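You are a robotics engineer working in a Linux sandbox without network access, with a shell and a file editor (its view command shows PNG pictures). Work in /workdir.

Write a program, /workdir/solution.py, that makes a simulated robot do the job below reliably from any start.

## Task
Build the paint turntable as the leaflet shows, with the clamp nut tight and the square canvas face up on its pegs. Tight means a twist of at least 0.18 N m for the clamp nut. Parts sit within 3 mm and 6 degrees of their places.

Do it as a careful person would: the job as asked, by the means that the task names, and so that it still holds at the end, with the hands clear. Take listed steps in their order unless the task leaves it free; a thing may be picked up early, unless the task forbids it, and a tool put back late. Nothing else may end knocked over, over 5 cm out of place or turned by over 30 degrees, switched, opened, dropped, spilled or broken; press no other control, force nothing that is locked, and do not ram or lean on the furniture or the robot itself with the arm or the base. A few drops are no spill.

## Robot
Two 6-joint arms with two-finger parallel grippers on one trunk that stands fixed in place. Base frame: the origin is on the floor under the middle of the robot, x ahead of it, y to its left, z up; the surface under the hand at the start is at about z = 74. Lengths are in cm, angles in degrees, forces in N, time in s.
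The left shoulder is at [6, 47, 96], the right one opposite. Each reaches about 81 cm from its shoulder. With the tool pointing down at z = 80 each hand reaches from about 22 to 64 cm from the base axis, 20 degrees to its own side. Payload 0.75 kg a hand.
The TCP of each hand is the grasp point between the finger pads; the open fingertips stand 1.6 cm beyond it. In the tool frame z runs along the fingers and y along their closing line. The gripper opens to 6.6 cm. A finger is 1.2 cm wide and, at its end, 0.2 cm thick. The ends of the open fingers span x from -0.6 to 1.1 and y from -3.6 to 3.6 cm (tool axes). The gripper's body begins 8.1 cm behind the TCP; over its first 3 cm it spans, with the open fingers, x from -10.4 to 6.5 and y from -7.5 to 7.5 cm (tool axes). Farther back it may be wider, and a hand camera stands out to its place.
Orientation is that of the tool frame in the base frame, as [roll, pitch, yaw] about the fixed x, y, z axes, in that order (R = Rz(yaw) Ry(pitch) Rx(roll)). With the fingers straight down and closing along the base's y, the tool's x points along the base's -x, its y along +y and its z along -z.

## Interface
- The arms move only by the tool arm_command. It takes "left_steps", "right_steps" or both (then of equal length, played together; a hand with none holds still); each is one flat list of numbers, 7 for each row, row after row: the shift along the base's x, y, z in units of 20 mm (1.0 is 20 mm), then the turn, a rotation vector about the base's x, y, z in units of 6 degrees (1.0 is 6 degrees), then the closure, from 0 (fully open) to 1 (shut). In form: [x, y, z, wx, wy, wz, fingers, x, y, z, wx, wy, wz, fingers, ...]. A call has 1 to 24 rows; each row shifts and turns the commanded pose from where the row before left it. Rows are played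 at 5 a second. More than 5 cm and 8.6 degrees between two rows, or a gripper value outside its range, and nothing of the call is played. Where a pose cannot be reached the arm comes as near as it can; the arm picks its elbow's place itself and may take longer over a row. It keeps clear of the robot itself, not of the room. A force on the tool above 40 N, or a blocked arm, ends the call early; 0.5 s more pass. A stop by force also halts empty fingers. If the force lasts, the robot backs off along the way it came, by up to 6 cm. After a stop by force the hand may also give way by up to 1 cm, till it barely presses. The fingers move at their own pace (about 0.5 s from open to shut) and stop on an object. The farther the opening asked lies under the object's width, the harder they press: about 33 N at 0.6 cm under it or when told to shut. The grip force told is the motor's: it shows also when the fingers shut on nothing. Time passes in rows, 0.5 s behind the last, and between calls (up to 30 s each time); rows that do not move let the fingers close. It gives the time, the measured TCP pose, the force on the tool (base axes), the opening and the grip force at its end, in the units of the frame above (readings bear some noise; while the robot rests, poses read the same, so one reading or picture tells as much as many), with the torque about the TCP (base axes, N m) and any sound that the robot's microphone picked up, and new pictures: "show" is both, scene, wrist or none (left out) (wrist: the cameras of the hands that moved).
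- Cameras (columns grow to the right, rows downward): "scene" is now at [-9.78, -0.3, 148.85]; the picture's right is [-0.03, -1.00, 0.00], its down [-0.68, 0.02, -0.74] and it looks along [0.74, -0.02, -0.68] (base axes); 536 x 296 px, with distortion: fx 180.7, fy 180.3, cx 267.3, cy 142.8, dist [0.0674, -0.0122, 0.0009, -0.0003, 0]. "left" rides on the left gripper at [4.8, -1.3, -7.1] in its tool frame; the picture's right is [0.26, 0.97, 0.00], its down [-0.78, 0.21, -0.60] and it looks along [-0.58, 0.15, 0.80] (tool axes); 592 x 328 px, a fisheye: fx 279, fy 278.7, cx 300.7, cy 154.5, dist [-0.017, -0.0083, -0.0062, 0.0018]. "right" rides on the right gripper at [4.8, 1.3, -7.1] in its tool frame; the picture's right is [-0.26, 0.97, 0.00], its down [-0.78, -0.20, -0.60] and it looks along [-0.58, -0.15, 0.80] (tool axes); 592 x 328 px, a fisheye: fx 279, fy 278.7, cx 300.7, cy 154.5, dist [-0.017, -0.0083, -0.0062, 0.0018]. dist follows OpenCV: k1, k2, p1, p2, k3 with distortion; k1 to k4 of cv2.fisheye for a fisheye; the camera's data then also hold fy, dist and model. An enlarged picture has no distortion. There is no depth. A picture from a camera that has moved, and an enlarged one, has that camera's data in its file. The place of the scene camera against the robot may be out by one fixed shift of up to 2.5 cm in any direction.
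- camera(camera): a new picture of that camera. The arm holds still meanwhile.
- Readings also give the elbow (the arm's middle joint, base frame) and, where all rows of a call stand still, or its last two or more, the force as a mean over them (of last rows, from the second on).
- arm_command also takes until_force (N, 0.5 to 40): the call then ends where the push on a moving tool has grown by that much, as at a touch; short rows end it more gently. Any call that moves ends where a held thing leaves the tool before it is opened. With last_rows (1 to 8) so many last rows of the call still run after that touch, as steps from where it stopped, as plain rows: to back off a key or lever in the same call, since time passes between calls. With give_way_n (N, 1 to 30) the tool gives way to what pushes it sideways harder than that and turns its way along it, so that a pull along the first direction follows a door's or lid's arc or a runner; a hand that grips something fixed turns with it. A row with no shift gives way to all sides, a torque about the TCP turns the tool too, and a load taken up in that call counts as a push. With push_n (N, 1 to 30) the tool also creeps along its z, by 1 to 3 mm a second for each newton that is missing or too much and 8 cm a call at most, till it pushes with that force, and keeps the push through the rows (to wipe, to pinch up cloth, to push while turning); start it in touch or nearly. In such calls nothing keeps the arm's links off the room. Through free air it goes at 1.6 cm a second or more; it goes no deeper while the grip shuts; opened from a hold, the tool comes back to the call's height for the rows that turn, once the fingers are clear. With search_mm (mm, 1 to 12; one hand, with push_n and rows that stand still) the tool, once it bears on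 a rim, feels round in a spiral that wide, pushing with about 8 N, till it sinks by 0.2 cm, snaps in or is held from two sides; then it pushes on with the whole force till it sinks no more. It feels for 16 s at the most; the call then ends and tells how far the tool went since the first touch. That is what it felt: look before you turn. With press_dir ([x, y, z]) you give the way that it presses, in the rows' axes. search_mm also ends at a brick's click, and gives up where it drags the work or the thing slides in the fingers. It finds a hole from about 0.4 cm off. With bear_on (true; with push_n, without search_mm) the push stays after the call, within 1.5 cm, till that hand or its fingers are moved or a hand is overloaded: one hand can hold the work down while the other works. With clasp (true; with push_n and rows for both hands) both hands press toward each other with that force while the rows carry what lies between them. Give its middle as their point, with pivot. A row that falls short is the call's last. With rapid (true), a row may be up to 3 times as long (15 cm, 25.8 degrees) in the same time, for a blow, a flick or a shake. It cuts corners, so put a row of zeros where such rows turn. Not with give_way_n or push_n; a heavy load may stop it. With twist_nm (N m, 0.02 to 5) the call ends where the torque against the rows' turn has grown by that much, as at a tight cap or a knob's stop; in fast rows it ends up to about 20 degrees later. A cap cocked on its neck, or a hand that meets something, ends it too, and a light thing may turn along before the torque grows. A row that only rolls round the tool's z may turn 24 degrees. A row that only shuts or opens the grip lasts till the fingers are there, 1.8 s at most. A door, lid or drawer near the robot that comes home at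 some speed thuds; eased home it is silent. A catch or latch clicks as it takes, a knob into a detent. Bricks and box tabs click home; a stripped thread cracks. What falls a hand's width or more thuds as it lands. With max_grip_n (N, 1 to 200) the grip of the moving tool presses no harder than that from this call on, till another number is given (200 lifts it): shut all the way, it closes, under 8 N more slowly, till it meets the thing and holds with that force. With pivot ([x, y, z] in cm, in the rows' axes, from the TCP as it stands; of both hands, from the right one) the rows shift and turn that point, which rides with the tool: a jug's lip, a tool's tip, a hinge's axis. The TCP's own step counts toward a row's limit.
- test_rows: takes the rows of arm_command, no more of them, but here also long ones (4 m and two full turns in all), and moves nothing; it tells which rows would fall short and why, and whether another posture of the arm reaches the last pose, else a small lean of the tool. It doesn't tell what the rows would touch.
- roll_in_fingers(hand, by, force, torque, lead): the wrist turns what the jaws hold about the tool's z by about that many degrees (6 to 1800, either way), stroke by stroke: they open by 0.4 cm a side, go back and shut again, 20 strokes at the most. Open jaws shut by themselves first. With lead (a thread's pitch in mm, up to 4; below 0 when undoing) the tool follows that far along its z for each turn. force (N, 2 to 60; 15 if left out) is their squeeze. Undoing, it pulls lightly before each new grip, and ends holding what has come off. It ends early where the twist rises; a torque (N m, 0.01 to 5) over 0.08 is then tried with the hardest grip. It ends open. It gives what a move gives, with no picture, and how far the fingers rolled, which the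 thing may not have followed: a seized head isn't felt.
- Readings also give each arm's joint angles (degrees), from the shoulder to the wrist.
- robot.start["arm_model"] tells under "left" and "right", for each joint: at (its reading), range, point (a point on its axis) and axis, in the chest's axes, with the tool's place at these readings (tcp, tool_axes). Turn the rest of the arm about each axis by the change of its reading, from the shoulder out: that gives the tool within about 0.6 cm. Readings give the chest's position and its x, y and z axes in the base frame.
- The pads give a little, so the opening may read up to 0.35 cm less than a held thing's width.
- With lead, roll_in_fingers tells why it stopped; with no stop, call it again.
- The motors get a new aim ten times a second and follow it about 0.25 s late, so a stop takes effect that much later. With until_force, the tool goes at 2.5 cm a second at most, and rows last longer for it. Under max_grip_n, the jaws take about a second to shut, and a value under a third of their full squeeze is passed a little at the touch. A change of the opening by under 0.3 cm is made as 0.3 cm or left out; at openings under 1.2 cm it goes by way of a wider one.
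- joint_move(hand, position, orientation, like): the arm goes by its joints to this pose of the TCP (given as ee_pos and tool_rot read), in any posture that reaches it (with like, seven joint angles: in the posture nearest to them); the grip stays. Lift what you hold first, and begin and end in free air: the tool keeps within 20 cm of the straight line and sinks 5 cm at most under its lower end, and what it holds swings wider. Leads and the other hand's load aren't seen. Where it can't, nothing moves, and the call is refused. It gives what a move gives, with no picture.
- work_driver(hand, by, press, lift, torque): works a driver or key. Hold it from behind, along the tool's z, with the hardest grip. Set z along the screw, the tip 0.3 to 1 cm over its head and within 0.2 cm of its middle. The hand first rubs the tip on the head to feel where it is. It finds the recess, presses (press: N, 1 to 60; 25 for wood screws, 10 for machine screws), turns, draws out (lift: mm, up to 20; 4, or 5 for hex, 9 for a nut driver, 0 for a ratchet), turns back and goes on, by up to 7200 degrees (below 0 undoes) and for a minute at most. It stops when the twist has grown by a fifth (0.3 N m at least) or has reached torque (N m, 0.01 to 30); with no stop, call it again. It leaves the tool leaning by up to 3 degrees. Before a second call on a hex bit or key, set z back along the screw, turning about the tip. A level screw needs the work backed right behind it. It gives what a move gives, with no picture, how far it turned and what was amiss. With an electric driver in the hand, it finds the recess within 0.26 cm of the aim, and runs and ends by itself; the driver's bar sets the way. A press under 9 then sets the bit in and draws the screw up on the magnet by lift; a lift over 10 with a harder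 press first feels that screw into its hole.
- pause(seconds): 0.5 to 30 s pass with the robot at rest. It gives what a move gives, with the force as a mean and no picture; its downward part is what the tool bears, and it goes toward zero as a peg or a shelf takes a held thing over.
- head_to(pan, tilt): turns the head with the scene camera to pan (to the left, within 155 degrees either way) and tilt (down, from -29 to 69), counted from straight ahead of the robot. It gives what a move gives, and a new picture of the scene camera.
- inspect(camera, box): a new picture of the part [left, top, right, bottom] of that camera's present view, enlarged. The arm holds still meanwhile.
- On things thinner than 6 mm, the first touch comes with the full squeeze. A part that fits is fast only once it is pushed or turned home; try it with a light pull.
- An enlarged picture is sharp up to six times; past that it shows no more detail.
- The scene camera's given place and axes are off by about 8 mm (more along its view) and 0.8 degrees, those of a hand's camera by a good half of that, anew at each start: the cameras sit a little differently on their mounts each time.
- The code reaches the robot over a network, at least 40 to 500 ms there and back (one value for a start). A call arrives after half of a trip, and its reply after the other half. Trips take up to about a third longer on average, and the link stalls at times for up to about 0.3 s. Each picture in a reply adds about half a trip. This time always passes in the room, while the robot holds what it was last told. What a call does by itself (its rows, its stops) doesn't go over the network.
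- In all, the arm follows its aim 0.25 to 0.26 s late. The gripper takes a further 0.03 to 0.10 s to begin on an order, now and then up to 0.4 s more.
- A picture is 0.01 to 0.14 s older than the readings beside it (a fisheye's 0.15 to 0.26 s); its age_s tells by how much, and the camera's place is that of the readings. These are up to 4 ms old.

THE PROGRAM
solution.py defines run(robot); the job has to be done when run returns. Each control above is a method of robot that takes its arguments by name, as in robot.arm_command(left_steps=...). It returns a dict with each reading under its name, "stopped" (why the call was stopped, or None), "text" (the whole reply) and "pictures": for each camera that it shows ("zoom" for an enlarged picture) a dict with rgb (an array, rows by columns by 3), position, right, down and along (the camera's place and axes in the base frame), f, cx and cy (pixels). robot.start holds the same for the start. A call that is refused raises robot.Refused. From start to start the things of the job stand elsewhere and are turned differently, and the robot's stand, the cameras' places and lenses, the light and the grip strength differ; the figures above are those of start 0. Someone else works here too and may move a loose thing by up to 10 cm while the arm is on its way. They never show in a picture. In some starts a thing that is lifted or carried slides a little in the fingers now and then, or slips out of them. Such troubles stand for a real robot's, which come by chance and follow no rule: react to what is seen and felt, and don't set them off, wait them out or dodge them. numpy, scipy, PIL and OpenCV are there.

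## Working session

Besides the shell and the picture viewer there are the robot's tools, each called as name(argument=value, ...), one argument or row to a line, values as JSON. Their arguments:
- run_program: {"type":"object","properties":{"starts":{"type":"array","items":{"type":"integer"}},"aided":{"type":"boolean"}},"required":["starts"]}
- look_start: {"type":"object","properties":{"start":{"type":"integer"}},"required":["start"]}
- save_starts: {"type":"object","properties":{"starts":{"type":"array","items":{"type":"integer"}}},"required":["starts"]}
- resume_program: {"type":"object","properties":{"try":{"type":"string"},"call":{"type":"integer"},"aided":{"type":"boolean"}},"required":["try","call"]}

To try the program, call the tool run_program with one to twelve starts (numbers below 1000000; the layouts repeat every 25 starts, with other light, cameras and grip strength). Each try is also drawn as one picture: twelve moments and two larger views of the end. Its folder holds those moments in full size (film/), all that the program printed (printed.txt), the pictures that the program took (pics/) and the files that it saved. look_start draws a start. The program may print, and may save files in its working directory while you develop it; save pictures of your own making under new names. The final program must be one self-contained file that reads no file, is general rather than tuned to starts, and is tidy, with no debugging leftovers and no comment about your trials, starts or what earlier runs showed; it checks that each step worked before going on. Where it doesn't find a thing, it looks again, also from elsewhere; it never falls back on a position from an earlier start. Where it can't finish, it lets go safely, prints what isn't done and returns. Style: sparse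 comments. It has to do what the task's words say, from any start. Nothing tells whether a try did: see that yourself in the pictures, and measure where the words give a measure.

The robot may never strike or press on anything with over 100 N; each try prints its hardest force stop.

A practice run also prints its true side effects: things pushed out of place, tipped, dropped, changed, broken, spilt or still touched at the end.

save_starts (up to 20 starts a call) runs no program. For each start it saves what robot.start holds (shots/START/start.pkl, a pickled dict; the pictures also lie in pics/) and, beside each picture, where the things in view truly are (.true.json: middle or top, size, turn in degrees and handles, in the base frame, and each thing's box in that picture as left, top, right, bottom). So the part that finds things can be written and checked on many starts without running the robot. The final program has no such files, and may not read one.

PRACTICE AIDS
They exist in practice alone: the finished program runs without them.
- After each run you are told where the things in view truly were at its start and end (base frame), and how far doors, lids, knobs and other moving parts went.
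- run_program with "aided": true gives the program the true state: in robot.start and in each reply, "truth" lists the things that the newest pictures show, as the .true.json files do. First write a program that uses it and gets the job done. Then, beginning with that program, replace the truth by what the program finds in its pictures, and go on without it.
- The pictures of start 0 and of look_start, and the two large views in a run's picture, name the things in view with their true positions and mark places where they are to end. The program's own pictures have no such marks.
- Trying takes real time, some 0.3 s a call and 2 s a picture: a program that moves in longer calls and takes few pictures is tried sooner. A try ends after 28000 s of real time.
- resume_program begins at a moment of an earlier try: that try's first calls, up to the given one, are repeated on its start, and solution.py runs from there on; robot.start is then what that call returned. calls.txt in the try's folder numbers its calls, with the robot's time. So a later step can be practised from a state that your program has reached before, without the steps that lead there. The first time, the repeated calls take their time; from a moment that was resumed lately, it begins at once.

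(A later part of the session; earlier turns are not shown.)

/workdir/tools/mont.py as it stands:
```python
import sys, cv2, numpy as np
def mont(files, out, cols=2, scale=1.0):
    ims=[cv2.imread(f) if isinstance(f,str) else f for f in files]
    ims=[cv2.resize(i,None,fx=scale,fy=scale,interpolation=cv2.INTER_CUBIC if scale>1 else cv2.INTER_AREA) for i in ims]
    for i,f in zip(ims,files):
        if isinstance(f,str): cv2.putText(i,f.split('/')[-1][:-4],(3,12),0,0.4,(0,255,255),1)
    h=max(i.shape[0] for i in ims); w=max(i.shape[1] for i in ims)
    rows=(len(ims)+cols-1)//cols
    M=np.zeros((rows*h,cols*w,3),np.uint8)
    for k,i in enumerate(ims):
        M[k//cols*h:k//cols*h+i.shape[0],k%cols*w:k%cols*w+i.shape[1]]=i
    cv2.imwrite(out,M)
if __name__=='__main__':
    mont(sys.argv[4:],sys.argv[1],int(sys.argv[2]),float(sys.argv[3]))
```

View /workdir/tmp/m.png

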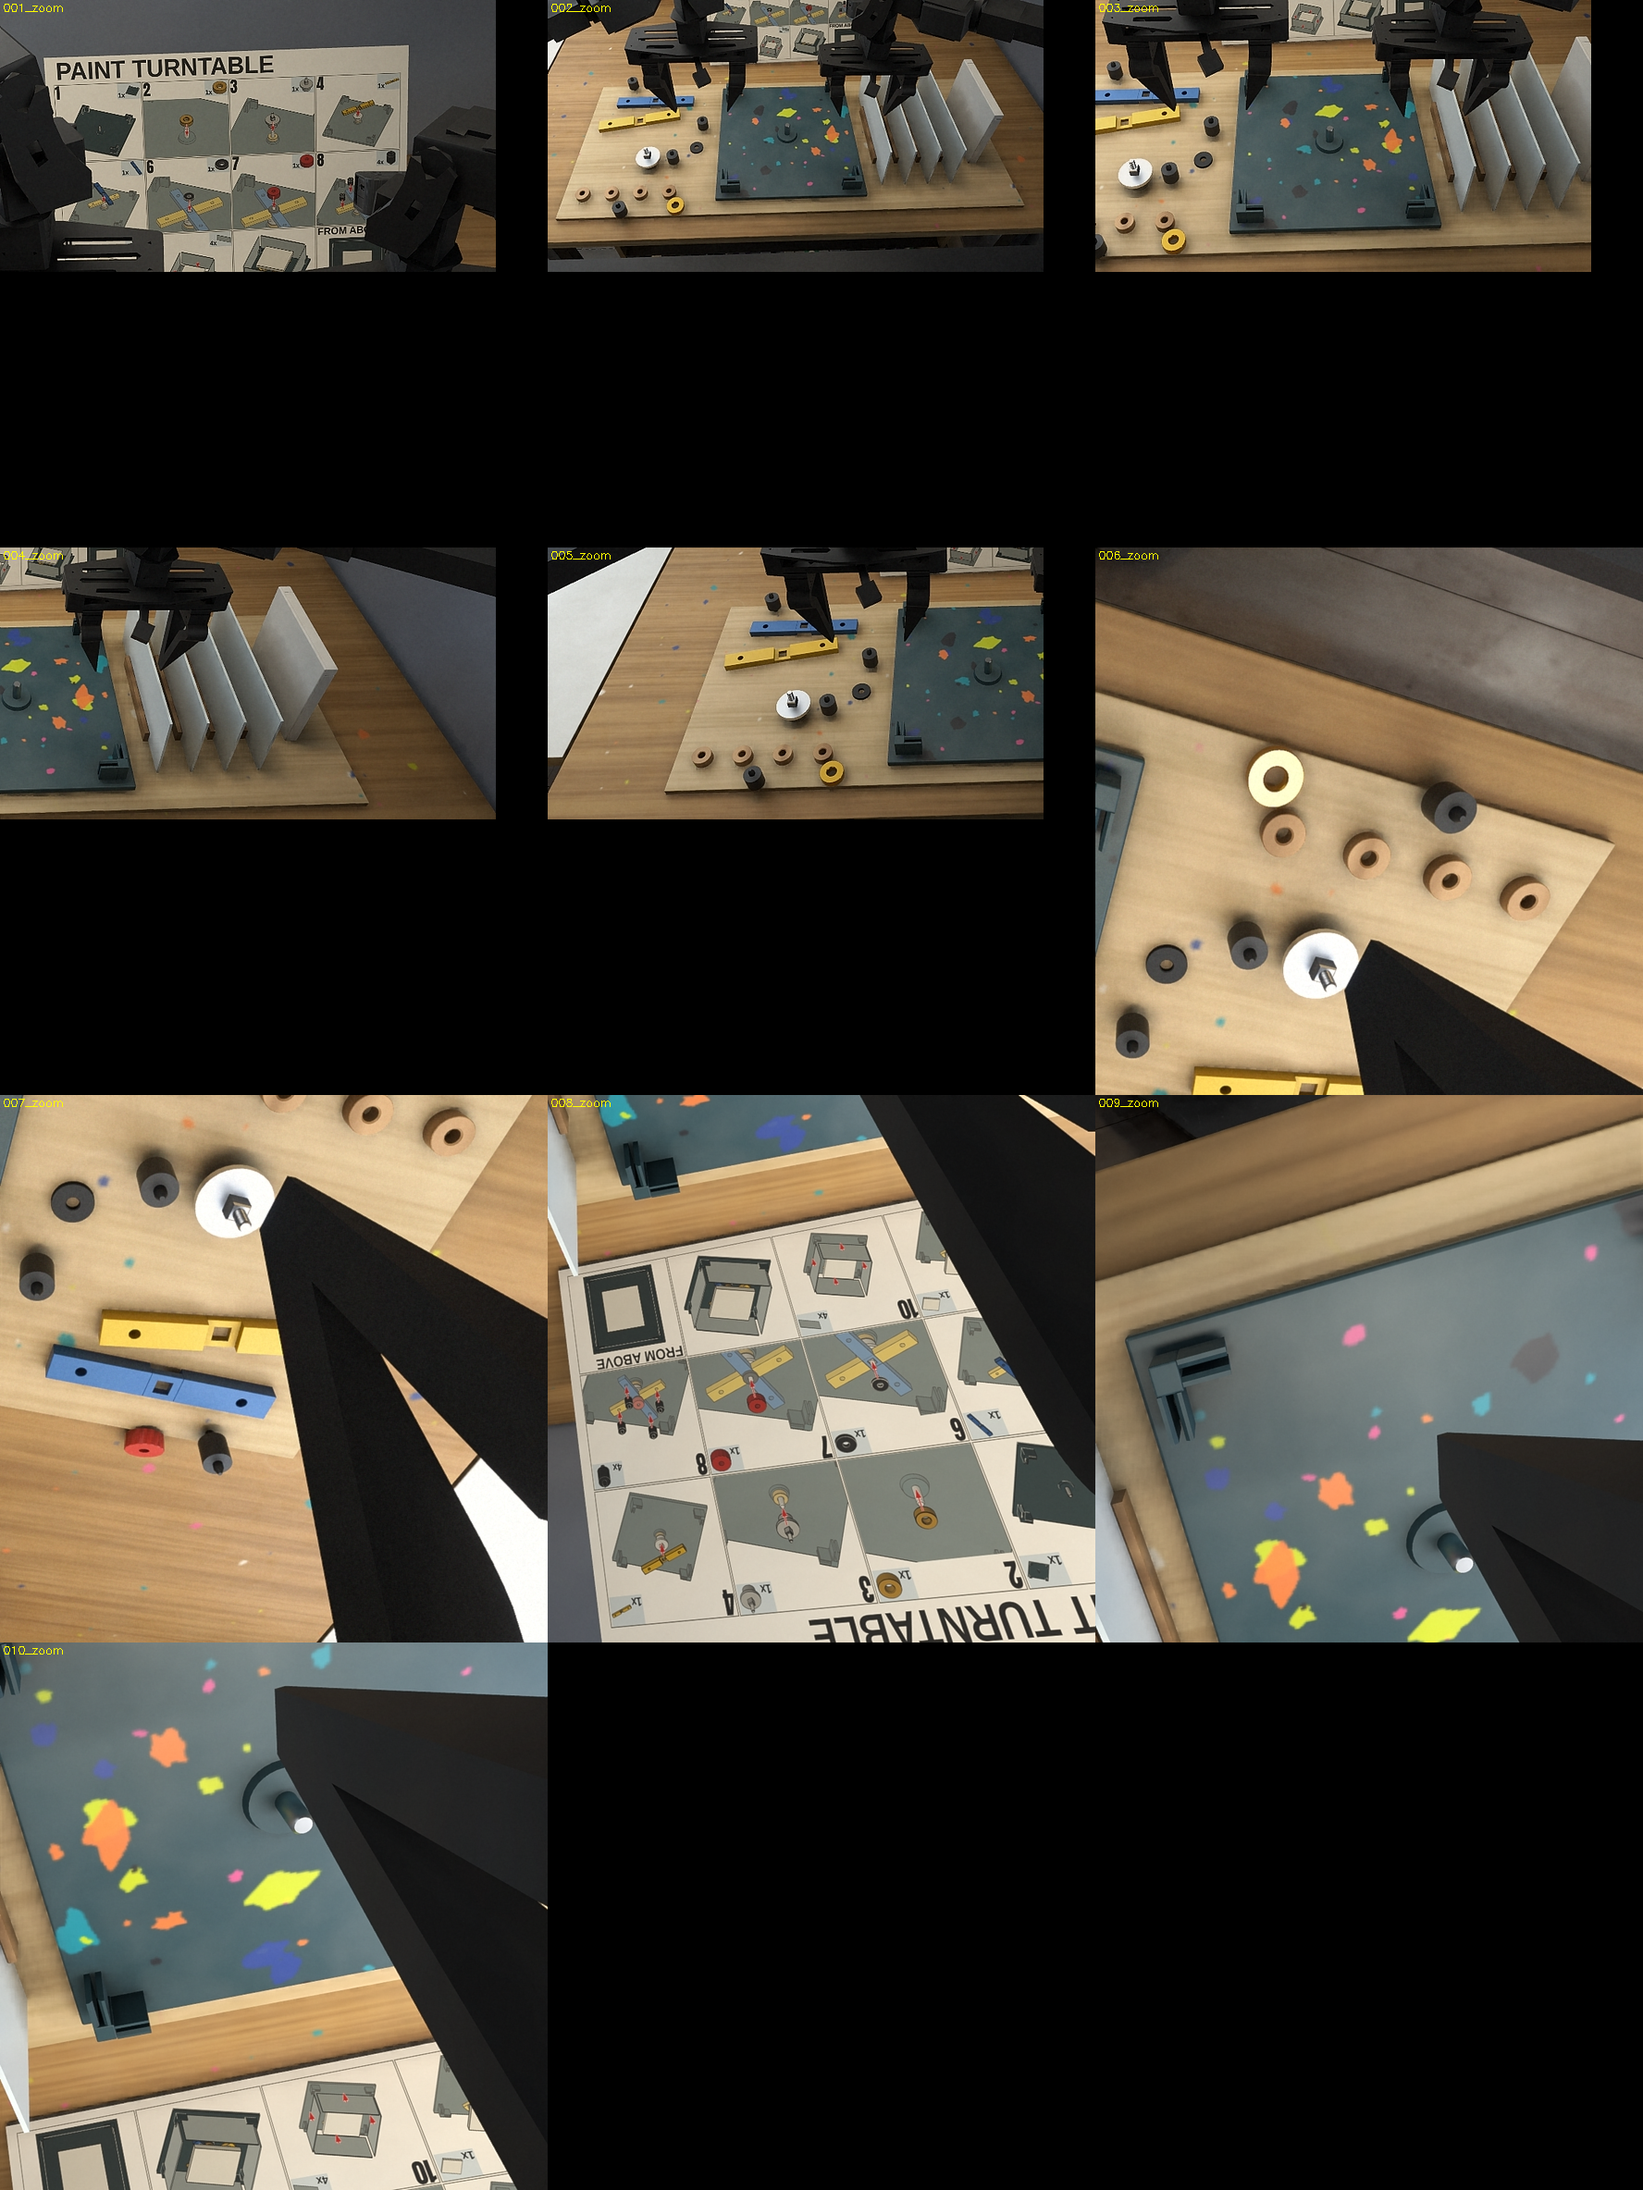

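```bash
cd /workdir; cat > tools/tr.py <<'EOF'
import pickle, json, sys, glob
for s in sys.argv[1:]:
    st=pickle.load(open(f'shots/{s}/start.pkl','rb'))
    things={}
    for c in ('scene','left','right'):
        for t in json.load(open(f'shots/{s}/pics/000_{c}.true.json'))['things']:
            things[(t['name'],tuple(t['centre']))]=t
    print('start',s, st['left_ee_pos'], st['right_ee_pos'], st['head pan, tilt'], st['chest position'], st['pictures']['scene']['position'], st['pictures']['scene']['f'], st['pictures']['left']['f'])
    for t in things.values():
        print('   ',t['name'],t['centre'],t['size'],t['yaw'],t['tilt'],t['foot_top_z'])
EOF
python3 tools/tr.py 1 2 3 4 5 6 7 8 9 10 11; python3 tools/mont.py tmp/m.png 3 1 $(for i in 0 1 2 3 4 5 6 7 8 9 10 11; do echo shots/$i/pics/000_scene.png; done)
```

```text
start 1 [33.64, 10.65, 102.62] [30.89, -17.16, 108.36] [-7.4, 51.1] [0.01, -0.01, 96.0] [-10.96  -1.27 147.3 ] 244.9 279.0
    thrust bearing [62.1, 14.4, 75.4] [3.2, 3.2, 1.0] 18.0 0 [74.9, 75.9]
    turntable hub [58.9, 21.7, 77.5] [4.8, 4.8, 5.3] 7.0 0 [74.9, 80.2]
    turntable arm [49.8, 21.0, 75.5] [17.6, 2.4, 1.2] -90.0 0 [74.9, 76.1]
    turntable arm [44.6, 34.4, 75.4] [17.6, 2.4, 1.2] 94.0 5 [74.0, 76.8]
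    thick washer [28.9, 30.3, 75.1] [2.8, 2.8, 0.5] -35.0 0 [74.9, 75.4]
    canvas peg [45.5, 14.0, 77.0] [2.3, 2.3, 4.3] 177.0 0 [74.9, 79.2]
    canvas peg [54.3, 34.5, 77.0] [2.3, 2.3, 4.3] -84.0 0 [74.9, 79.2]
    canvas peg [28.2, 13.2, 76.1] [2.3, 2.3, 4.3] 51.0 0 [74.0, 78.3]
    canvas peg [33.9, 9.9, 77.0] [2.3, 2.3, 4.3] -141.0 0 [74.9, 79.2]
    square canvas [45.8, -46.5, 82.5] [15.2, 15.2, 1.7] -90.0 90 [74.9, 90.1]
    splash wall [45.8, -26.8, 80.4] [23.9, 0.3, 11.0] 0.0 2 [74.9, 85.9]
    splash wall [45.8, -31.3, 80.4] [23.9, 0.3, 11.0] 0.0 2 [74.9, 85.9]
    splash wall [45.8, -35.8, 80.4] [23.9, 0.3, 11.0] 0.0 2 [74.9, 85.9]
    splash wall [45.8, -40.3, 80.4] [23.9, 0.3, 11.0] 0.0 2 [74.9, 85.9]
    clamp nut [28.3, 35.6, 75.3] [3.2, 3.2, 1.3] -15.0 25 [73.7, 76.8]
    turntable base [45.8, -9.0, 77.2] [29.0, 29.0, 4.6] -90.0 0 [74.9, 79.5]
start 2 [27.95, 7.25, 108.54] [32.65, -13.29, 101.61] [-11.3, 39.4] [0.0, 0.01, 96.01] [ -9.64  -2.22 149.47] 202.2 279.0
    thrust bearing [45.0, 27.4, 75.4] [3.2, 3.2, 1.0] 21.0 0 [74.9, 75.9]
    turntable hub [51.7, 27.4, 77.5] [4.8, 4.8, 5.3] -104.0 0 [74.9, 80.2]
    turntable arm [59.8, 29.8, 75.5] [17.6, 2.4, 1.2] -74.0 0 [74.9, 76.1]
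    turntable arm [68.6, 23.9, 75.5] [17.6, 2.4, 1.2] 96.0 0 [74.9, 76.1]
    thick washer [38.3, 38.5, 74.9] [2.8, 2.8, 0.5] -24.0 29 [73.8, 76.0]
    canvas peg [49.1, 36.3, 77.0] [2.3, 2.3, 4.3] -147.0 0 [74.9, 79.2]
    canvas peg [37.9, 1.1, 76.1] [2.3, 2.3, 4.3] -142.0 0 [74.0, 78.3]
    canvas peg [43.3, 14.4, 77.0] [2.3, 2.3, 4.3] 55.0 0 [74.9, 79.2]
    canvas peg [45.5, 40.7, 76.1] [2.3, 2.3, 4.3] -66.0 0 [74.0, 78.3]
    square canvas [55.8, -41.6, 82.5] [15.2, 15.2, 1.7] -90.0 90 [74.9, 90.1]
    splash wall [55.8, -21.9, 80.4] [23.9, 0.3, 11.0] 0.0 2 [74.9, 85.9]
    splash wall [55.8, -26.4, 80.4] [23.9, 0.3, 11.0] 0.0 2 [74.9, 85.9]
    splash wall [55.8, -30.9, 80.4] [23.9, 0.3, 11.0] 0.0 2 [74.9, 85.9]
    splash wall [55.8, -35.4, 80.4] [23.9, 0.3, 11.0] 0.0 2 [74.9, 85.9]
    clamp nut [38.3, 26.5, 75.4] [3.2, 3.2, 1.3] 154.0 30 [73.7, 77.0]
    turntable base [55.8, -4.0, 77.2] [29.0, 29.0, 4.6] -90.0 0 [74.9, 79.5]
start 3 [33.4, 11.25, 99.27] [26.61, -11.05, 106.27] [8.6, 52.2] [-0.01, 0.0, 96.01] [-11.15   1.45 147.12] 211.2 279.0
    thrust bearing [35.3, 16.0, 75.4] [3.2, 3.2, 1.0] -90.0 0 [74.9, 75.9]
    turntable hub [23.9, 36.0, 77.5] [4.8, 4.8, 5.3] -177.0 0 [74.9, 80.2]
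    turntable arm [43.0, 21.5, 75.5] [17.6, 2.4, 1.2] 108.0 0 [74.9, 76.1]
    turntable arm [54.5, 32.8, 75.5] [17.6, 2.4, 1.2] -115.0 0 [74.9, 76.1]
    thick washer [23.0, 12.8, 74.8] [2.8, 2.8, 0.5] -106.0 25 [73.8, 75.8]
    canvas peg [42.7, 34.5, 77.0] [2.3, 2.3, 4.3] -121.0 0 [74.9, 79.2]
    canvas peg [28.5, 16.5, 77.0] [2.3, 2.3, 4.3] 93.0 0 [74.9, 79.2]
    canvas peg [36.4, 29.8, 77.0] [2.3, 2.3, 4.3] 82.0 0 [74.9, 79.2]
    canvas peg [39.7, 43.4, 75.1] [2.3, 2.3, 4.3] 169.0 90 [73.5, 76.7]
    square canvas [40.8, -41.6, 82.5] [15.2, 15.2, 1.7] -90.0 90 [74.9, 90.1]
    splash wall [40.8, -21.9, 80.4] [23.9, 0.3, 11.0] 0.0 2 [74.9, 85.9]
    splash wall [40.8, -26.4, 80.4] [23.9, 0.3, 11.0] 0.0 2 [74.9, 85.9]
    splash wall [40.8, -30.9, 80.4] [23.9, 0.3, 11.0] 0.0 2 [74.9, 85.9]
    splash wall [40.8, -35.4, 80.4] [23.9, 0.3, 11.0] 0.0 2 [74.9, 85.9]
    clamp nut [54.8, 18.9, 75.5] [3.2, 3.2, 1.3] 147.0 0 [74.9, 76.2]
    turntable base [40.8, -4.0, 77.2] [29.0, 29.0, 4.6] -90.0 0 [74.9, 79.5]
start 4 [33.06, 12.34, 101.8] [32.12, -14.71, 101.19] [-2.6, 56.2] [-0.01, -0.02, 96.0] [-11.66  -0.41 146.46] 201.4 279.0
    thrust bearing [43.4, 22.2, 75.4] [3.2, 3.2, 1.0] 140.0 0 [74.9, 75.9]
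    turntable hub [38.6, 33.3, 77.5] [4.8, 4.8, 5.3] 143.0 0 [74.9, 80.2]
    turntable arm [54.8, 26.0, 75.5] [17.6, 2.4, 1.2] -90.0 0 [74.9, 76.1]
    turntable arm [63.7, 33.1, 75.5] [17.6, 2.4, 1.2] -66.0 0 [74.9, 76.1]
    thick washer [52.0, 13.7, 75.1] [2.8, 2.8, 0.5] -66.0 0 [74.9, 75.4]
    canvas peg [50.8, 24.4, 77.0] [2.3, 2.3, 4.3] 8.0 0 [74.9, 79.2]
    canvas peg [64.5, 21.2, 77.0] [2.3, 2.3, 4.3] 9.0 0 [74.9, 79.2]
    canvas peg [48.0, 37.2, 77.0] [2.3, 2.3, 4.3] 156.0 0 [74.9, 79.2]
    canvas peg [32.9, 16.2, 76.1] [2.3, 2.3, 4.3] -88.0 0 [74.0, 78.3]
    square canvas [50.8, -41.6, 82.5] [15.2, 15.2, 1.7] -90.0 90 [74.9, 90.1]
    splash wall [50.8, -22.2, 80.4] [23.9, 0.3, 11.0] 0.0 2 [74.9, 85.9]
    splash wall [50.8, -26.7, 80.4] [23.9, 0.3, 11.0] 0.0 2 [74.9, 85.9]
    splash wall [50.8, -31.2, 80.4] [23.9, 0.3, 11.0] 0.0 2 [74.9, 85.9]
    splash wall [50.8, -35.7, 80.4] [23.9, 0.3, 11.0] 0.0 2 [74.9, 85.9]
    clamp nut [32.1, 24.8, 74.6] [3.2, 3.2, 1.3] -61.0 0 [74.0, 75.3]
    turntable base [50.8, -4.0, 77.2] [29.0, 29.0, 4.6] -90.0 0 [74.9, 79.5]
start 5 [32.49, 13.91, 102.45] [38.61, -15.55, 96.19] [-1.1, 49.9] [-0.01, 0.01, 96.0] [-10.7   -0.2  147.52] 214.2 279.0
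    thrust bearing [50.8, 33.1, 75.4] [3.2, 3.2, 1.0] 131.0 0 [74.9, 75.9]
    turntable hub [58.6, 34.9, 77.5] [4.8, 4.8, 5.3] 32.0 0 [74.9, 80.2]
    turntable arm [59.8, 21.0, 75.5] [17.6, 2.4, 1.2] -90.0 0 [74.9, 76.1]
    turntable arm [69.1, 26.0, 75.5] [17.6, 2.4, 1.2] 97.0 0 [74.9, 76.1]
    thick washer [53.2, 27.0, 75.1] [2.8, 2.8, 0.5] -167.0 0 [74.9, 75.4]
    canvas peg [47.2, 23.1, 77.0] [2.3, 2.3, 4.3] 114.0 0 [74.9, 79.2]
    canvas peg [43.1, 35.7, 76.2] [2.3, 2.3, 4.3] 29.0 0 [74.0, 78.3]
    canvas peg [38.1, 7.9, 76.1] [2.3, 2.3, 4.3] 26.0 0 [74.0, 78.3]
    canvas peg [52.3, 20.3, 77.0] [2.3, 2.3, 4.3] 11.0 0 [74.9, 79.2]
    square canvas [55.8, -46.5, 82.5] [15.2, 15.2, 1.7] -90.0 90 [74.9, 90.1]
    splash wall [55.8, -26.8, 80.4] [23.9, 0.3, 11.0] 0.0 2 [74.9, 85.9]
    splash wall [55.8, -31.3, 80.4] [23.9, 0.3, 11.0] 0.0 2 [74.9, 85.9]
    splash wall [55.8, -35.8, 80.4] [23.9, 0.3, 11.0] 0.0 2 [74.9, 85.9]
    splash wall [55.8, -40.3, 80.4] [23.9, 0.3, 11.0] 0.0 2 [74.9, 85.9]
    clamp nut [39.5, 25.1, 75.5] [3.2, 3.2, 1.3] 146.0 0 [74.9, 76.2]
    turntable base [55.8, -9.0, 77.2] [29.0, 29.0, 4.6] -90.0 0 [74.9, 79.5]
start 6 [32.28, 14.29, 106.03] [26.06, -12.43, 108.14] [3.1, 56.3] [0.0, -0.0, 96.0] [-11.66   0.49 146.46] 203.5 279.0
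    thrust bearing [30.5, 41.1, 75.0] [3.2, 3.2, 1.0] 23.0 20 [73.8, 76.2]
    turntable hub [42.7, 43.2, 76.5] [4.8, 4.8, 5.3] 12.0 65 [72.8, 80.2]
    turntable arm [63.5, 30.5, 75.2] [17.6, 2.4, 1.2] 91.0 28 [74.0, 76.4]
    turntable arm [56.8, 26.0, 75.5] [17.6, 2.4, 1.2] -90.0 0 [74.9, 76.1]
    thick washer [54.2, 38.3, 75.1] [2.8, 2.8, 0.5] 166.0 0 [74.9, 75.4]
    canvas peg [28.3, 18.8, 76.1] [2.3, 2.3, 4.3] -52.0 0 [74.0, 78.3]
    canvas peg [47.5, 15.0, 77.0] [2.3, 2.3, 4.3] -120.0 0 [74.9, 79.2]
    canvas peg [28.1, 35.5, 76.1] [2.3, 2.3, 4.3] -130.0 0 [74.0, 78.3]
    canvas peg [49.5, 32.3, 77.0] [2.3, 2.3, 4.3] -140.0 0 [74.9, 79.2]
    square canvas [45.8, -41.6, 82.5] [15.2, 15.2, 1.7] -90.0 90 [74.9, 90.1]
    splash wall [45.8, -21.9, 80.4] [23.9, 0.3, 11.0] 0.0 2 [74.9, 85.9]
    splash wall [45.8, -26.4, 80.4] [23.9, 0.3, 11.0] 0.0 2 [74.9, 85.9]
    splash wall [45.8, -30.9, 80.4] [23.9, 0.3, 11.0] 0.0 2 [74.9, 85.9]
    splash wall [45.8, -35.4, 80.4] [23.9, 0.3, 11.0] 0.0 2 [74.9, 85.9]
    clamp nut [45.8, 27.1, 75.5] [3.2, 3.2, 1.3] -169.0 0 [74.9, 76.2]
    turntable base [45.8, -4.0, 77.2] [29.0, 29.0, 4.6] -90.0 0 [74.9, 79.5]
start 7 [32.08, 14.89, 106.27] [32.33, -14.01, 104.33] [-4.3, 46.7] [0.0, -0.0, 96.01] [-10.31  -0.78 148.08] 232.2 279.0
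    thrust bearing [28.5, 39.2, 75.3] [3.2, 3.2, 1.0] -114.0 34 [73.7, 76.9]
    turntable hub [50.0, 43.7, 76.5] [4.8, 4.8, 5.3] -111.0 65 [72.8, 80.2]
    turntable arm [41.7, 14.4, 75.5] [17.6, 2.4, 1.2] 174.0 0 [74.9, 76.1]
    turntable arm [56.9, 28.1, 75.5] [17.6, 2.4, 1.2] 22.0 0 [74.9, 76.1]
    thick washer [62.3, 19.1, 75.1] [2.8, 2.8, 0.5] 180.0 0 [74.9, 75.4]
    canvas peg [44.8, 36.0, 77.0] [2.3, 2.3, 4.3] 145.0 0 [74.9, 79.2]
    canvas peg [29.3, 26.1, 77.0] [2.3, 2.3, 4.3] 112.0 0 [74.9, 79.2]
    canvas peg [28.1, 1.7, 76.1] [2.3, 2.3, 4.3] -134.0 0 [74.0, 78.3]
    canvas peg [40.6, 19.9, 77.0] [2.3, 2.3, 4.3] 108.0 0 [74.9, 79.2]
    square canvas [45.8, -41.6, 82.5] [15.2, 15.2, 1.7] -90.0 90 [74.9, 90.1]
    splash wall [45.8, -21.9, 80.4] [23.9, 0.3, 11.0] 0.0 2 [74.9, 85.9]
    splash wall [45.8, -26.4, 80.4] [23.9, 0.3, 11.0] 0.0 2 [74.9, 85.9]
    splash wall [45.8, -30.9, 80.4] [23.9, 0.3, 11.0] 0.0 2 [74.9, 85.9]
    splash wall [45.8, -35.4, 80.4] [23.9, 0.3, 11.0] 0.0 2 [74.9, 85.9]
    clamp nut [35.7, 33.6, 75.5] [3.2, 3.2, 1.3] -122.0 0 [74.9, 76.2]
    turntable base [45.8, -4.0, 77.2] [29.0, 29.0, 4.6] -90.0 0 [74.9, 79.5]
start 8 [27.83, 7.75, 108.24] [42.79, -25.7, 99.17] [-13.6, 57.5] [0.01, 0.01, 96.0] [-12.11  -2.08 146.25] 185.8 279.0
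    thrust bearing [50.0, 15.3, 75.4] [3.2, 3.2, 1.0] 106.0 0 [74.9, 75.9]
    turntable hub [62.2, 37.5, 77.5] [4.8, 4.8, 5.3] 26.0 0 [74.9, 80.2]
    turntable arm [54.8, 26.0, 75.5] [17.6, 2.4, 1.2] -90.0 0 [74.9, 76.1]
    turntable arm [60.5, 24.2, 75.5] [17.6, 2.4, 1.2] 87.0 0 [74.9, 76.1]
    thick washer [43.9, 35.3, 75.1] [2.8, 2.8, 0.5] 83.0 0 [74.9, 75.4]
    canvas peg [35.5, 38.6, 77.0] [2.3, 2.3, 4.3] -172.0 0 [74.9, 79.2]
    canvas peg [32.9, 6.6, 76.1] [2.3, 2.3, 4.3] 18.0 0 [74.0, 78.3]
    canvas peg [35.0, 25.9, 77.0] [2.3, 2.3, 4.3] 33.0 0 [74.9, 79.2]
    canvas peg [35.6, 16.0, 77.0] [2.3, 2.3, 4.3] 176.0 0 [74.9, 79.2]
    square canvas [50.8, -41.6, 82.5] [15.2, 15.2, 1.7] -90.0 90 [74.9, 90.1]
    splash wall [50.8, -21.9, 80.4] [23.9, 0.3, 11.0] 0.0 2 [74.9, 85.9]
    splash wall [50.8, -26.4, 80.4] [23.9, 0.3, 11.0] 0.0 2 [74.9, 85.9]
    splash wall [50.8, -30.9, 80.4] [23.9, 0.3, 11.0] 0.0 2 [74.9, 85.9]
    splash wall [50.8, -35.4, 80.4] [23.9, 0.3, 11.0] 0.0 2 [74.9, 85.9]
    clamp nut [66.6, 30.1, 75.5] [3.2, 3.2, 1.3] 33.0 0 [74.9, 76.2]
    turntable board [50.8, -4.0, 75.4] [88.0, 34.0, 2.9] -90.0 0 [74.0, 76.9]
start 9 [32.27, 14.38, 106.43] [27.19, -9.58, 106.68] [-12.0, 41.6] [0.0, -0.0, 96.0] [ -9.89  -2.3  149.04] 200.4 279.0
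    thrust bearing [55.1, 40.4, 75.2] [3.2, 3.2, 1.0] -101.0 30 [73.9, 76.6]
    turntable hub [45.3, 24.5, 77.5] [4.8, 4.8, 5.3] -90.0 0 [74.9, 80.2]
    turntable arm [54.8, 26.0, 75.5] [17.6, 2.4, 1.2] -90.0 0 [74.9, 76.1]
    turntable arm [62.4, 36.4, 75.5] [17.6, 2.4, 1.2] 85.0 0 [74.9, 76.1]
    thick washer [41.0, 30.5, 75.1] [2.8, 2.8, 0.5] 93.0 0 [74.9, 75.4]
    canvas peg [49.5, 33.3, 77.0] [2.3, 2.3, 4.3] -161.0 0 [74.9, 79.2]
    canvas peg [35.8, 24.4, 77.0] [2.3, 2.3, 4.3] -76.0 0 [74.9, 79.2]
    canvas peg [43.0, 18.9, 77.0] [2.3, 2.3, 4.3] -32.0 0 [74.9, 79.2]
    canvas peg [50.1, 15.9, 77.0] [2.3, 2.3, 4.3] -19.0 0 [74.9, 79.2]
    square canvas [50.8, -41.6, 82.5] [15.2, 15.2, 1.7] -90.0 90 [74.9, 90.1]
    splash wall [50.8, -21.9, 80.4] [23.9, 0.3, 11.0] 0.0 2 [74.9, 85.9]
    splash wall [50.8, -26.4, 80.4] [23.9, 0.3, 11.0] 0.0 2 [74.9, 85.9]
    splash wall [50.8, -30.9, 80.4] [23.9, 0.3, 11.0] 0.0 2 [74.9, 85.9]
    splash wall [50.8, -35.4, 80.4] [23.9, 0.3, 11.0] 0.0 2 [74.9, 85.9]
    clamp nut [67.1, 21.0, 75.5] [3.2, 3.2, 1.3] -178.0 0 [74.9, 76.2]
    turntable base [50.8, -4.0, 77.2] [29.0, 29.0, 4.6] -90.0 0 [74.9, 79.5]
start 10 [28.45, 4.64, 104.76] [37.29, -28.56, 108.16] [-19.5, 57.4] [0.01, -0.01, 96.01] [-12.34  -2.96 146.28] 219.7 279.0
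    thrust bearing [63.4, 8.0, 75.1] [3.2, 3.2, 1.0] -11.0 26 [73.9, 76.4]
    turntable hub [43.0, 13.1, 77.5] [4.8, 4.8, 5.3] -49.0 0 [74.9, 80.2]
    turntable arm [62.3, 22.0, 75.5] [17.6, 2.4, 1.2] -101.0 0 [74.9, 76.1]
    turntable arm [54.0, 11.0, 75.5] [17.6, 2.4, 1.2] 69.0 0 [74.9, 76.1]
    thick washer [36.1, 25.9, 75.1] [2.8, 2.8, 0.5] -144.0 0 [74.9, 75.4]
    canvas peg [45.1, 21.1, 77.0] [2.3, 2.3, 4.3] 111.0 0 [74.9, 79.2]
    canvas peg [30.1, 27.4, 77.0] [2.3, 2.3, 4.3] 12.0 0 [74.9, 79.2]
    canvas peg [29.6, 6.7, 77.0] [2.3, 2.3, 4.3] 88.0 0 [74.9, 79.2]
    canvas peg [29.3, 16.9, 77.0] [2.3, 2.3, 4.3] 32.0 0 [74.9, 79.2]
    square canvas [45.8, -51.6, 82.5] [15.2, 15.2, 1.7] -90.0 90 [74.9, 90.1]
    splash wall [45.8, -31.9, 80.4] [23.9, 0.3, 11.0] 0.0 2 [74.9, 85.9]
    splash wall [45.8, -36.4, 80.4] [23.9, 0.3, 11.0] 0.0 2 [74.9, 85.9]
    splash wall [45.8, -40.9, 80.4] [23.9, 0.3, 11.0] 0.0 2 [74.9, 85.9]
    splash wall [45.8, -45.4, 80.4] [23.9, 0.3, 11.0] 0.0 2 [74.9, 85.9]
    clamp nut [53.0, 29.4, 75.5] [3.2, 3.2, 1.3] -98.0 0 [74.9, 76.2]
    turntable base [45.8, -14.0, 77.2] [29.0, 29.0, 4.6] -90.0 0 [74.9, 79.5]
start 11 [31.65, 72.54, 99.54] [32.86, -12.91, 101.67] [-9.0, 55.0] [0.01, -0.01, 96.01] [-11.57  -1.44 146.65] 246.0 279.0
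    thrust bearing [38.8, 32.5, 75.4] [3.2, 3.2, 1.0] 48.0 0 [74.9, 75.9]
    turntable hub [66.8, 31.2, 76.4] [4.8, 4.8, 5.3] 26.0 66 [72.8, 80.1]
    turntable arm [49.8, 26.0, 75.5] [17.6, 2.4, 1.2] -90.0 0 [74.9, 76.1]
    turntable arm [53.8, 13.7, 75.5] [17.6, 2.4, 1.2] 4.0 0 [74.9, 76.1]
    thick washer [43.8, 23.8, 75.1] [2.8, 2.8, 0.5] 51.0 0 [74.9, 75.4]
    canvas peg [55.6, 34.3, 77.0] [2.3, 2.3, 4.3] -119.0 0 [74.9, 79.2]
    canvas peg [28.1, 38.8, 76.1] [2.3, 2.3, 4.3] -179.0 0 [74.0, 78.3]
    canvas peg [61.4, 19.7, 77.0] [2.3, 2.3, 4.3] 55.0 0 [74.9, 79.2]
    canvas peg [58.9, 25.0, 77.0] [2.3, 2.3, 4.3] 149.0 0 [74.9, 79.2]
    square canvas [45.8, -41.6, 82.5] [15.2, 15.2, 1.7] -90.0 90 [74.9, 90.1]
    splash wall [45.8, -21.9, 80.4] [23.9, 0.3, 11.0] 0.0 2 [74.9, 85.9]
    splash wall [45.8, -26.4, 80.4] [23.9, 0.3, 11.0] 0.0 2 [74.9, 85.9]
    splash wall [45.8, -30.9, 80.4] [23.9, 0.3, 11.0] 0.0 2 [74.9, 85.9]
    splash wall [45.8, -35.4, 80.4] [23.9, 0.3, 11.0] 0.0 2 [74.9, 85.9]
    clamp nut [46.5, 40.6, 75.3] [3.2, 3.2, 1.3] 77.0 28 [73.8, 76.8]
    turntable base [45.8, -4.0, 77.2] [29.0, 29.0, 4.6] -90.0 0 [74.9, 79.5]
```

View /workdir/tmp/m.png

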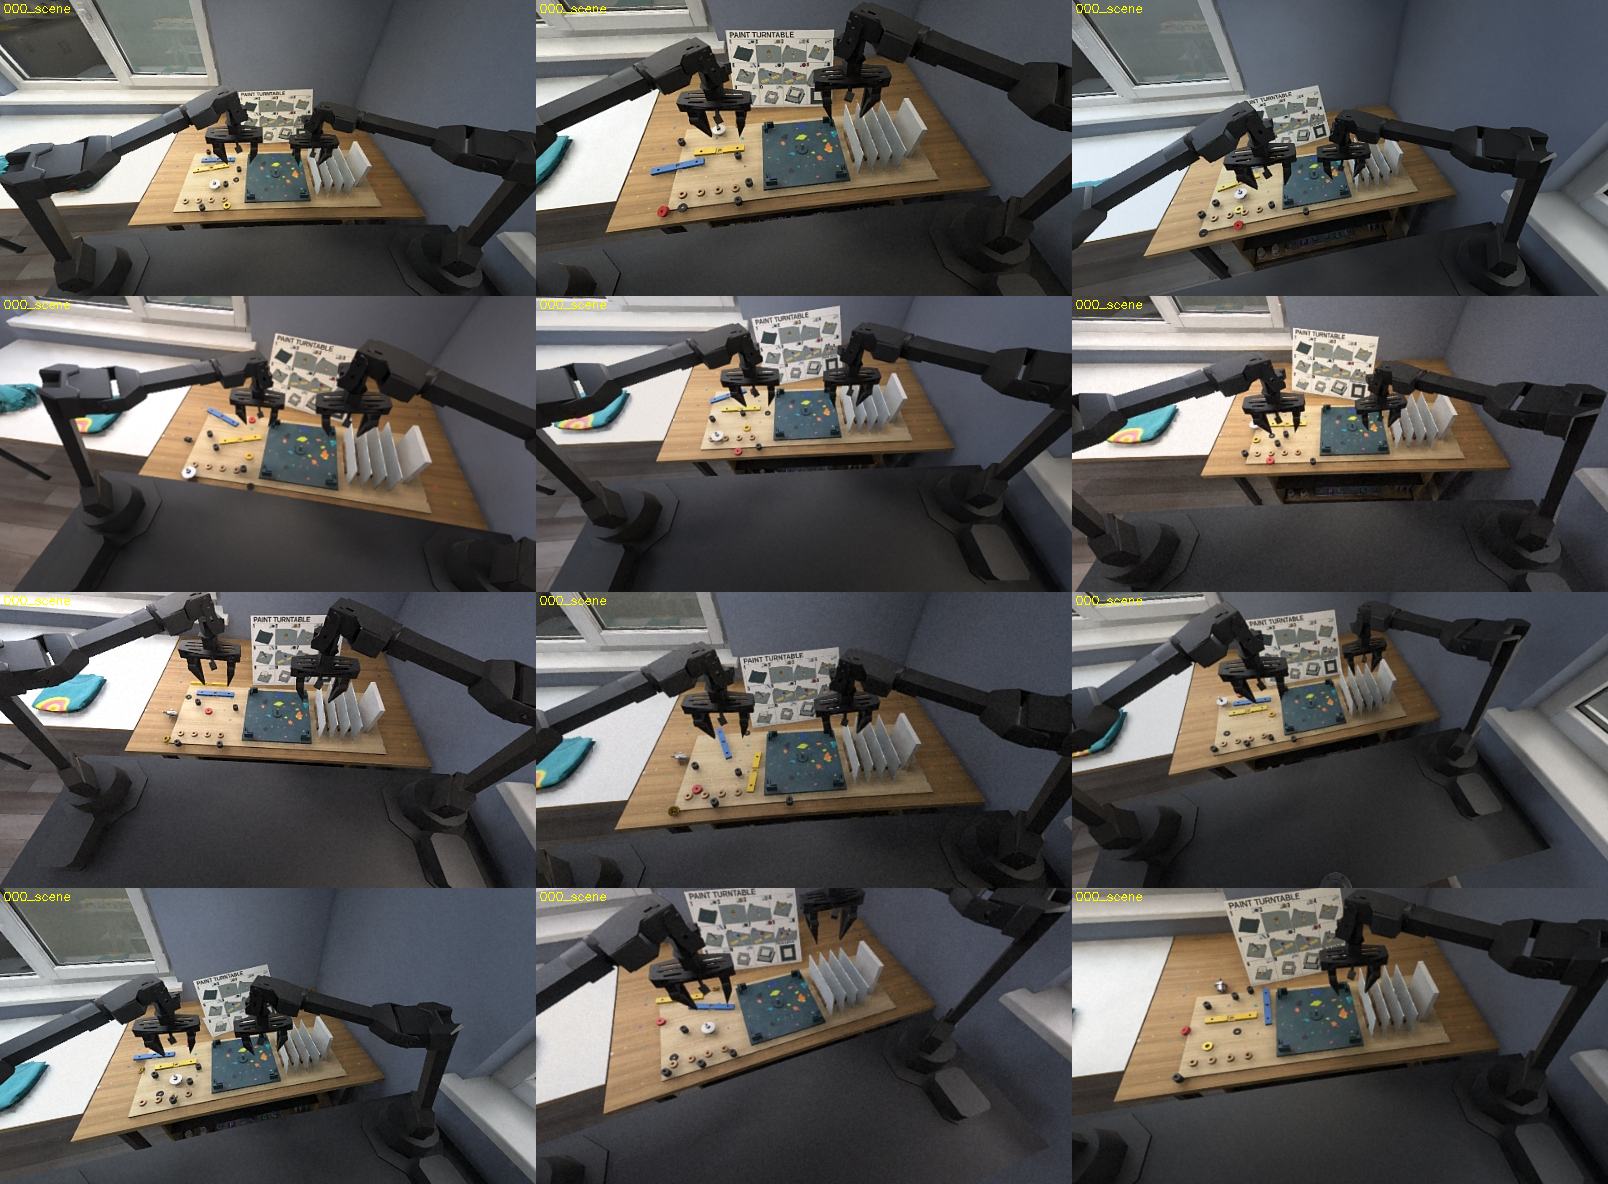

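```bash
cd /workdir; cat > solution.py <<'EOF'
import numpy as np, os, time
from scipy.spatial.transform import Rotation as Rot
def R_of(r,h): return Rot.from_euler('xyz', r[h+'_tool_rot'], degrees=True)
def run(robot):
    print(os.getcwd(), os.path.exists('/workdir/tools/mont.py'))
    st={'r':robot.start}
    def move(h,p,R=None,g=0,**kw):
        r=st['r']
        d=np.array(p)-np.array(r[h+'_ee_pos'])
        w=np.zeros(3) if R is None else (R*R_of(r,h).inv()).as_rotvec(degrees=True)
        n=int(max(1,np.ceil(np.linalg.norm(d)/3),np.ceil(np.linalg.norm(w)/7)))
        rows=(list(d/n/2)+list(w/n/6)+[g])*n
        t=time.time()
        r=robot.arm_command(**{h+'_steps':[float(x) for x in rows]},**kw)
        st['r']=r
        print(h,p,'->',r[h+'_ee_pos'],r[h+'_tool_rot'],r[h+'_contact_force'],r['clock'],r['stopped'],round(time.time()-t,2))
        return r
    D=Rot.from_euler('xyz',[180,0,180],degrees=True)
    r=move('left',[30,45,108],D)
    print(r['text']); print(r.keys())
    move('right',[30,-45,108],D)
    move('left',[30,45,108],D)
    move('left',[30,45,108],D)
    for i in range(3):
        r=robot.arm_command(left_steps=[0]*7); print(r['left_ee_pos'])
    t=time.time()
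    r=robot.head_to(pan=0,tilt=36); print(time.time()-t); st['r']=r
    t=time.time()
    robot.inspect(camera='scene', box=[225,110,315,165]);print(time.time()-t)
    T=Rot.from_euler('y',-20,degrees=True)*D
    Z=Rot.from_euler('z',180,degrees=True)
    print(robot.test_rows(left_steps=[10,-20,0,0,0,0,0])['text'])
    move('left',[55,2,103],Rot.from_euler('y',-15,degrees=True)*D,g=0)
    t=time.time()
    robot.camera(camera='left');print(time.time()-t)
    robot.inspect(camera='left',box=[150,0,400,250])
    robot.inspect(camera='left',box=[150,78,400,328])
EOF
```

```text
(no output)
```

run_program(
  starts=[0],
  aided=true,
)

```text
start 0: the program ran to its end; ended at 18 s after 14 calls; force stops 0; side effects: none; picture: runs/003_start0/film.png
truly, at the start (base frame, cm): thrust bearing middle [30.4, 17.9, 75.4], turned 171.0 degrees; turntable hub middle [40.3, 24.5, 77.5], turned -90.0 degrees; turntable arm middle [51.3, 28.6, 75.5], turned -80.0 degrees; turntable arm middle [56.8, 26.0, 75.5], turned -90.0 degrees; thick washer middle [43.8, 15.3, 75.1], turned 20.0 degrees; canvas peg middle [40.2, 19.5, 77.0], turned -88.0 degrees; canvas peg middle [61.5, 31.9, 77.0], turned -167.0 degrees; canvas peg middle [48.7, 14.2, 77.0], turned -155.0 degrees; canvas peg middle [29.1, 27.6, 77.0], turned 117.0 degrees; square canvas middle [45.8, -41.6, 82.5], turned -90.0 degrees; splash wall middle [45.8, -21.9, 80.4], turned 0.0 degrees; splash wall middle [45.8, -26.4, 80.4], turned 0.0 degrees; splash wall middle [45.8, -30.9, 80.4], turned 0.0 degrees; splash wall middle [45.8, -35.4, 80.4], turned 0.0 degrees; clamp nut middle [63.6, 27.0, 75.2], turned 63.0 degrees; turntable base middle [45.8, -4.0, 77.2], turned -90.0 degrees
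truly, at the end (base frame, cm): thrust bearing middle [30.4, 17.9, 75.4], turned 171.0 degrees; turntable hub middle [40.3, 24.5, 77.5], turned -90.0 degrees; turntable arm middle [51.3, 28.6, 75.5], turned -80.0 degrees; turntable arm middle [56.8, 26.0, 75.5], turned -90.0 degrees; thick washer middle [43.8, 15.3, 75.1], turned 20.0 degrees; canvas peg middle [40.2, 19.5, 77.0], turned -88.0 degrees; canvas peg middle [61.5, 31.9, 77.0], turned -167.0 degrees; canvas peg middle [48.7, 14.2, 77.0], turned -155.0 degrees; canvas peg middle [29.1, 27.6, 77.0], turned 117.0 degrees; square canvas middle [45.8, -41.6, 82.5], turned -90.0 degrees; splash wall middle [45.8, -21.9, 80.4], turned 0.0 degrees; splash wall middle [45.8, -26.4, 80.4], turned 0.0 degrees; splash wall middle [45.8, -30.9, 80.4], turned 0.0 degrees; splash wall middle [45.8, -35.4, 80.4], turned 0.0 degrees; clamp nut middle [63.6, 27.0, 75.2], turned 63.0 degrees; turntable base middle [45.8, -4.0, 77.2], turned -90.0 degrees
/workdir/runs/003_start0 True
left [30, 45, 108] -> [30.26, 44.95, 108.25] [-179.5, -0.2, -179.7] [2.1, 0.5, 0.6] 3.3 None 1.88
clock: 3.3
left_ee_pos: [30.26, 44.95, 108.25]
left_tool_rot: [-179.5, -0.2, -179.7]
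left_contact_force: [2.1, 0.5, 0.6]
left_wrist_torque: [-0.01, -0.08, 0.04]
left_finger_gap: 6.59
left_gripper_force: 0.1
left_joint angles: [4.4, -21.6, 0.0, 107.5, 0.6, 94.3, 4.6]
left_elbow: [0.5, 47.39, 126.09]
right_ee_pos: [32.29, -14.13, 100.77]
right_tool_rot: [-179.3, -0.6, -179.8]
right_contact_force: [-0.5, 0.1, -0.4]
right_wrist_torque: [-0.06, -0.03, -0.02]
right_finger_gap: 6.59
right_gripper_force: 0.1
right_joint angles: [51.3, 13.1, 0.0, 82.9, 0.1, 84.9, 51.0]
right_elbow: [13.89, -37.21, 123.91]
left joints allow a turn about the tool's z of: [180.0, -170.0]
chest position: [0.0, 0.0, 95.99]
chest axes: [[1.0, 0.0, 0.0], [0.0, 1.0, 0.0], [0.0, 0.0, 1.0]]
head pan, tilt: [-1.6, 42.6]
dict_keys(['stopped', 'text', 'clock', 'left_ee_pos', 'left_tool_rot', 'left_contact_force', 'left_wrist_torque', 'left_finger_gap', 'left_gripper_force', 'left_joint angles', 'left_elbow', 'right_ee_pos', 'right_tool_rot', 'right_contact_force', 'right_wrist_torque', 'right_finger_gap', 'right_gripper_force', 'right_joint angles', 'right_elbow', "left joints allow a turn about the tool's z of", 'chest position', 'chest axes', 'head pan, tilt', 'truth', 'pictures'])
right [30, -45, 108] -> [30.16, -44.84, 108.09] [179.6, -0.4, 179.9] [1.4, 0.5, 0.0] 6.2 None 1.63
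left [30, 45, 108] -> [29.93, 44.99, 108.11] [-179.5, -0.4, 179.8] [2.2, -0.2, 1.1] 7.3 None 0.88
left [30, 45, 108] -> [29.97, 45.08, 108.03] [179.7, 0.2, 179.8] [1.5, 0.0, 1.6] 8.2 None 0.6
[29.97, 45.09, 108.02]
[29.96, 45.09, 108.01]
[29.95, 45.09, 108.01]
1.0369763374328613
0.4358558654785156
left hand would fall short: row 1 (row 1: the arm is stretched; short by 9.7 cm and 0.0 degrees; no clear posture reaches the last pose from here)
left [55, 2, 103] -> [50.1, 10.6, 103.67] [179.4, 12.3, -179.8] [-1.5, 1.1, -0.4] 16.6 None 1.93
0.783968448638916
```

```bash
cd /workdir; ls runs/003_start0/pics/*.png; cat runs/003_start0/calls.txt | cut -c1-200; python3 tools/mont.py tmp/m.png 3 1 runs/003_start0/pics/00[1-9]*.png
```

```text
runs/003_start0/pics/000_left.png
runs/003_start0/pics/000_right.png
runs/003_start0/pics/000_scene.png
runs/003_start0/pics/009_scene.png
runs/003_start0/pics/010_zoom.png
runs/003_start0/pics/013_left.png
runs/003_start0/pics/014_zoom.png
runs/003_start0/pics/015_zoom.png
1 3.3 s arm_command
2 6.2 s arm_command
3 7.3 s arm_command
4 8.2 s arm_command
5 9.2 s arm_command
6 10.1 s arm_command
7 11.0 s arm_command
8 12.3 s head_to
9 12.7 s inspect
10 13.0 s test_rows
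11 16.6 s arm_command
12 16.8 s camera
13 17.2 s inspect
14 17.5 s inspect
```

View /workdir/tmp/m.png

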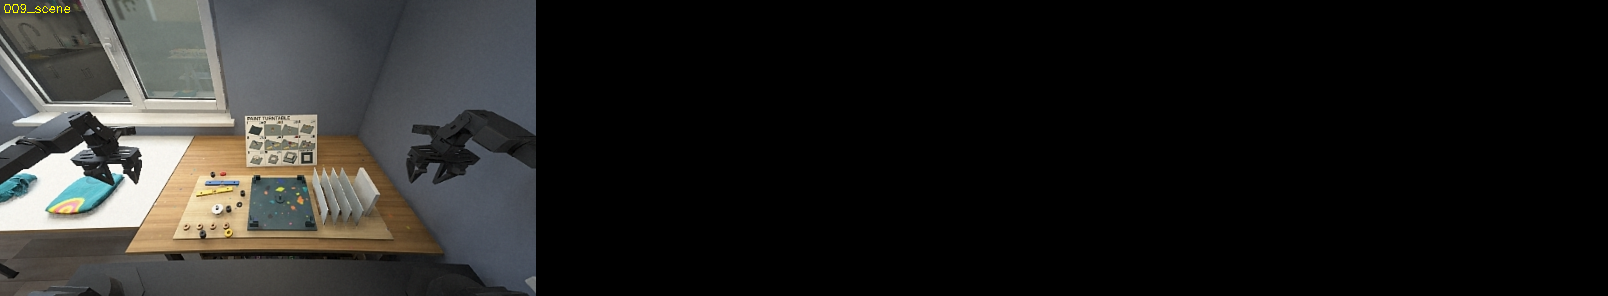

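```bash
cd /workdir; python3 - <<'EOF'
import cv2
from tools.mont import mont
p='runs/003_start0/pics/'
mont([p+'010_zoom.png',p+'013_left.png',cv2.rotate(cv2.imread(p+'014_zoom.png'),1),cv2.rotate(cv2.imread(p+'015_zoom.png'),1)],'tmp/m.png',2,1.3)
EOF
```

```text
(no output)
```

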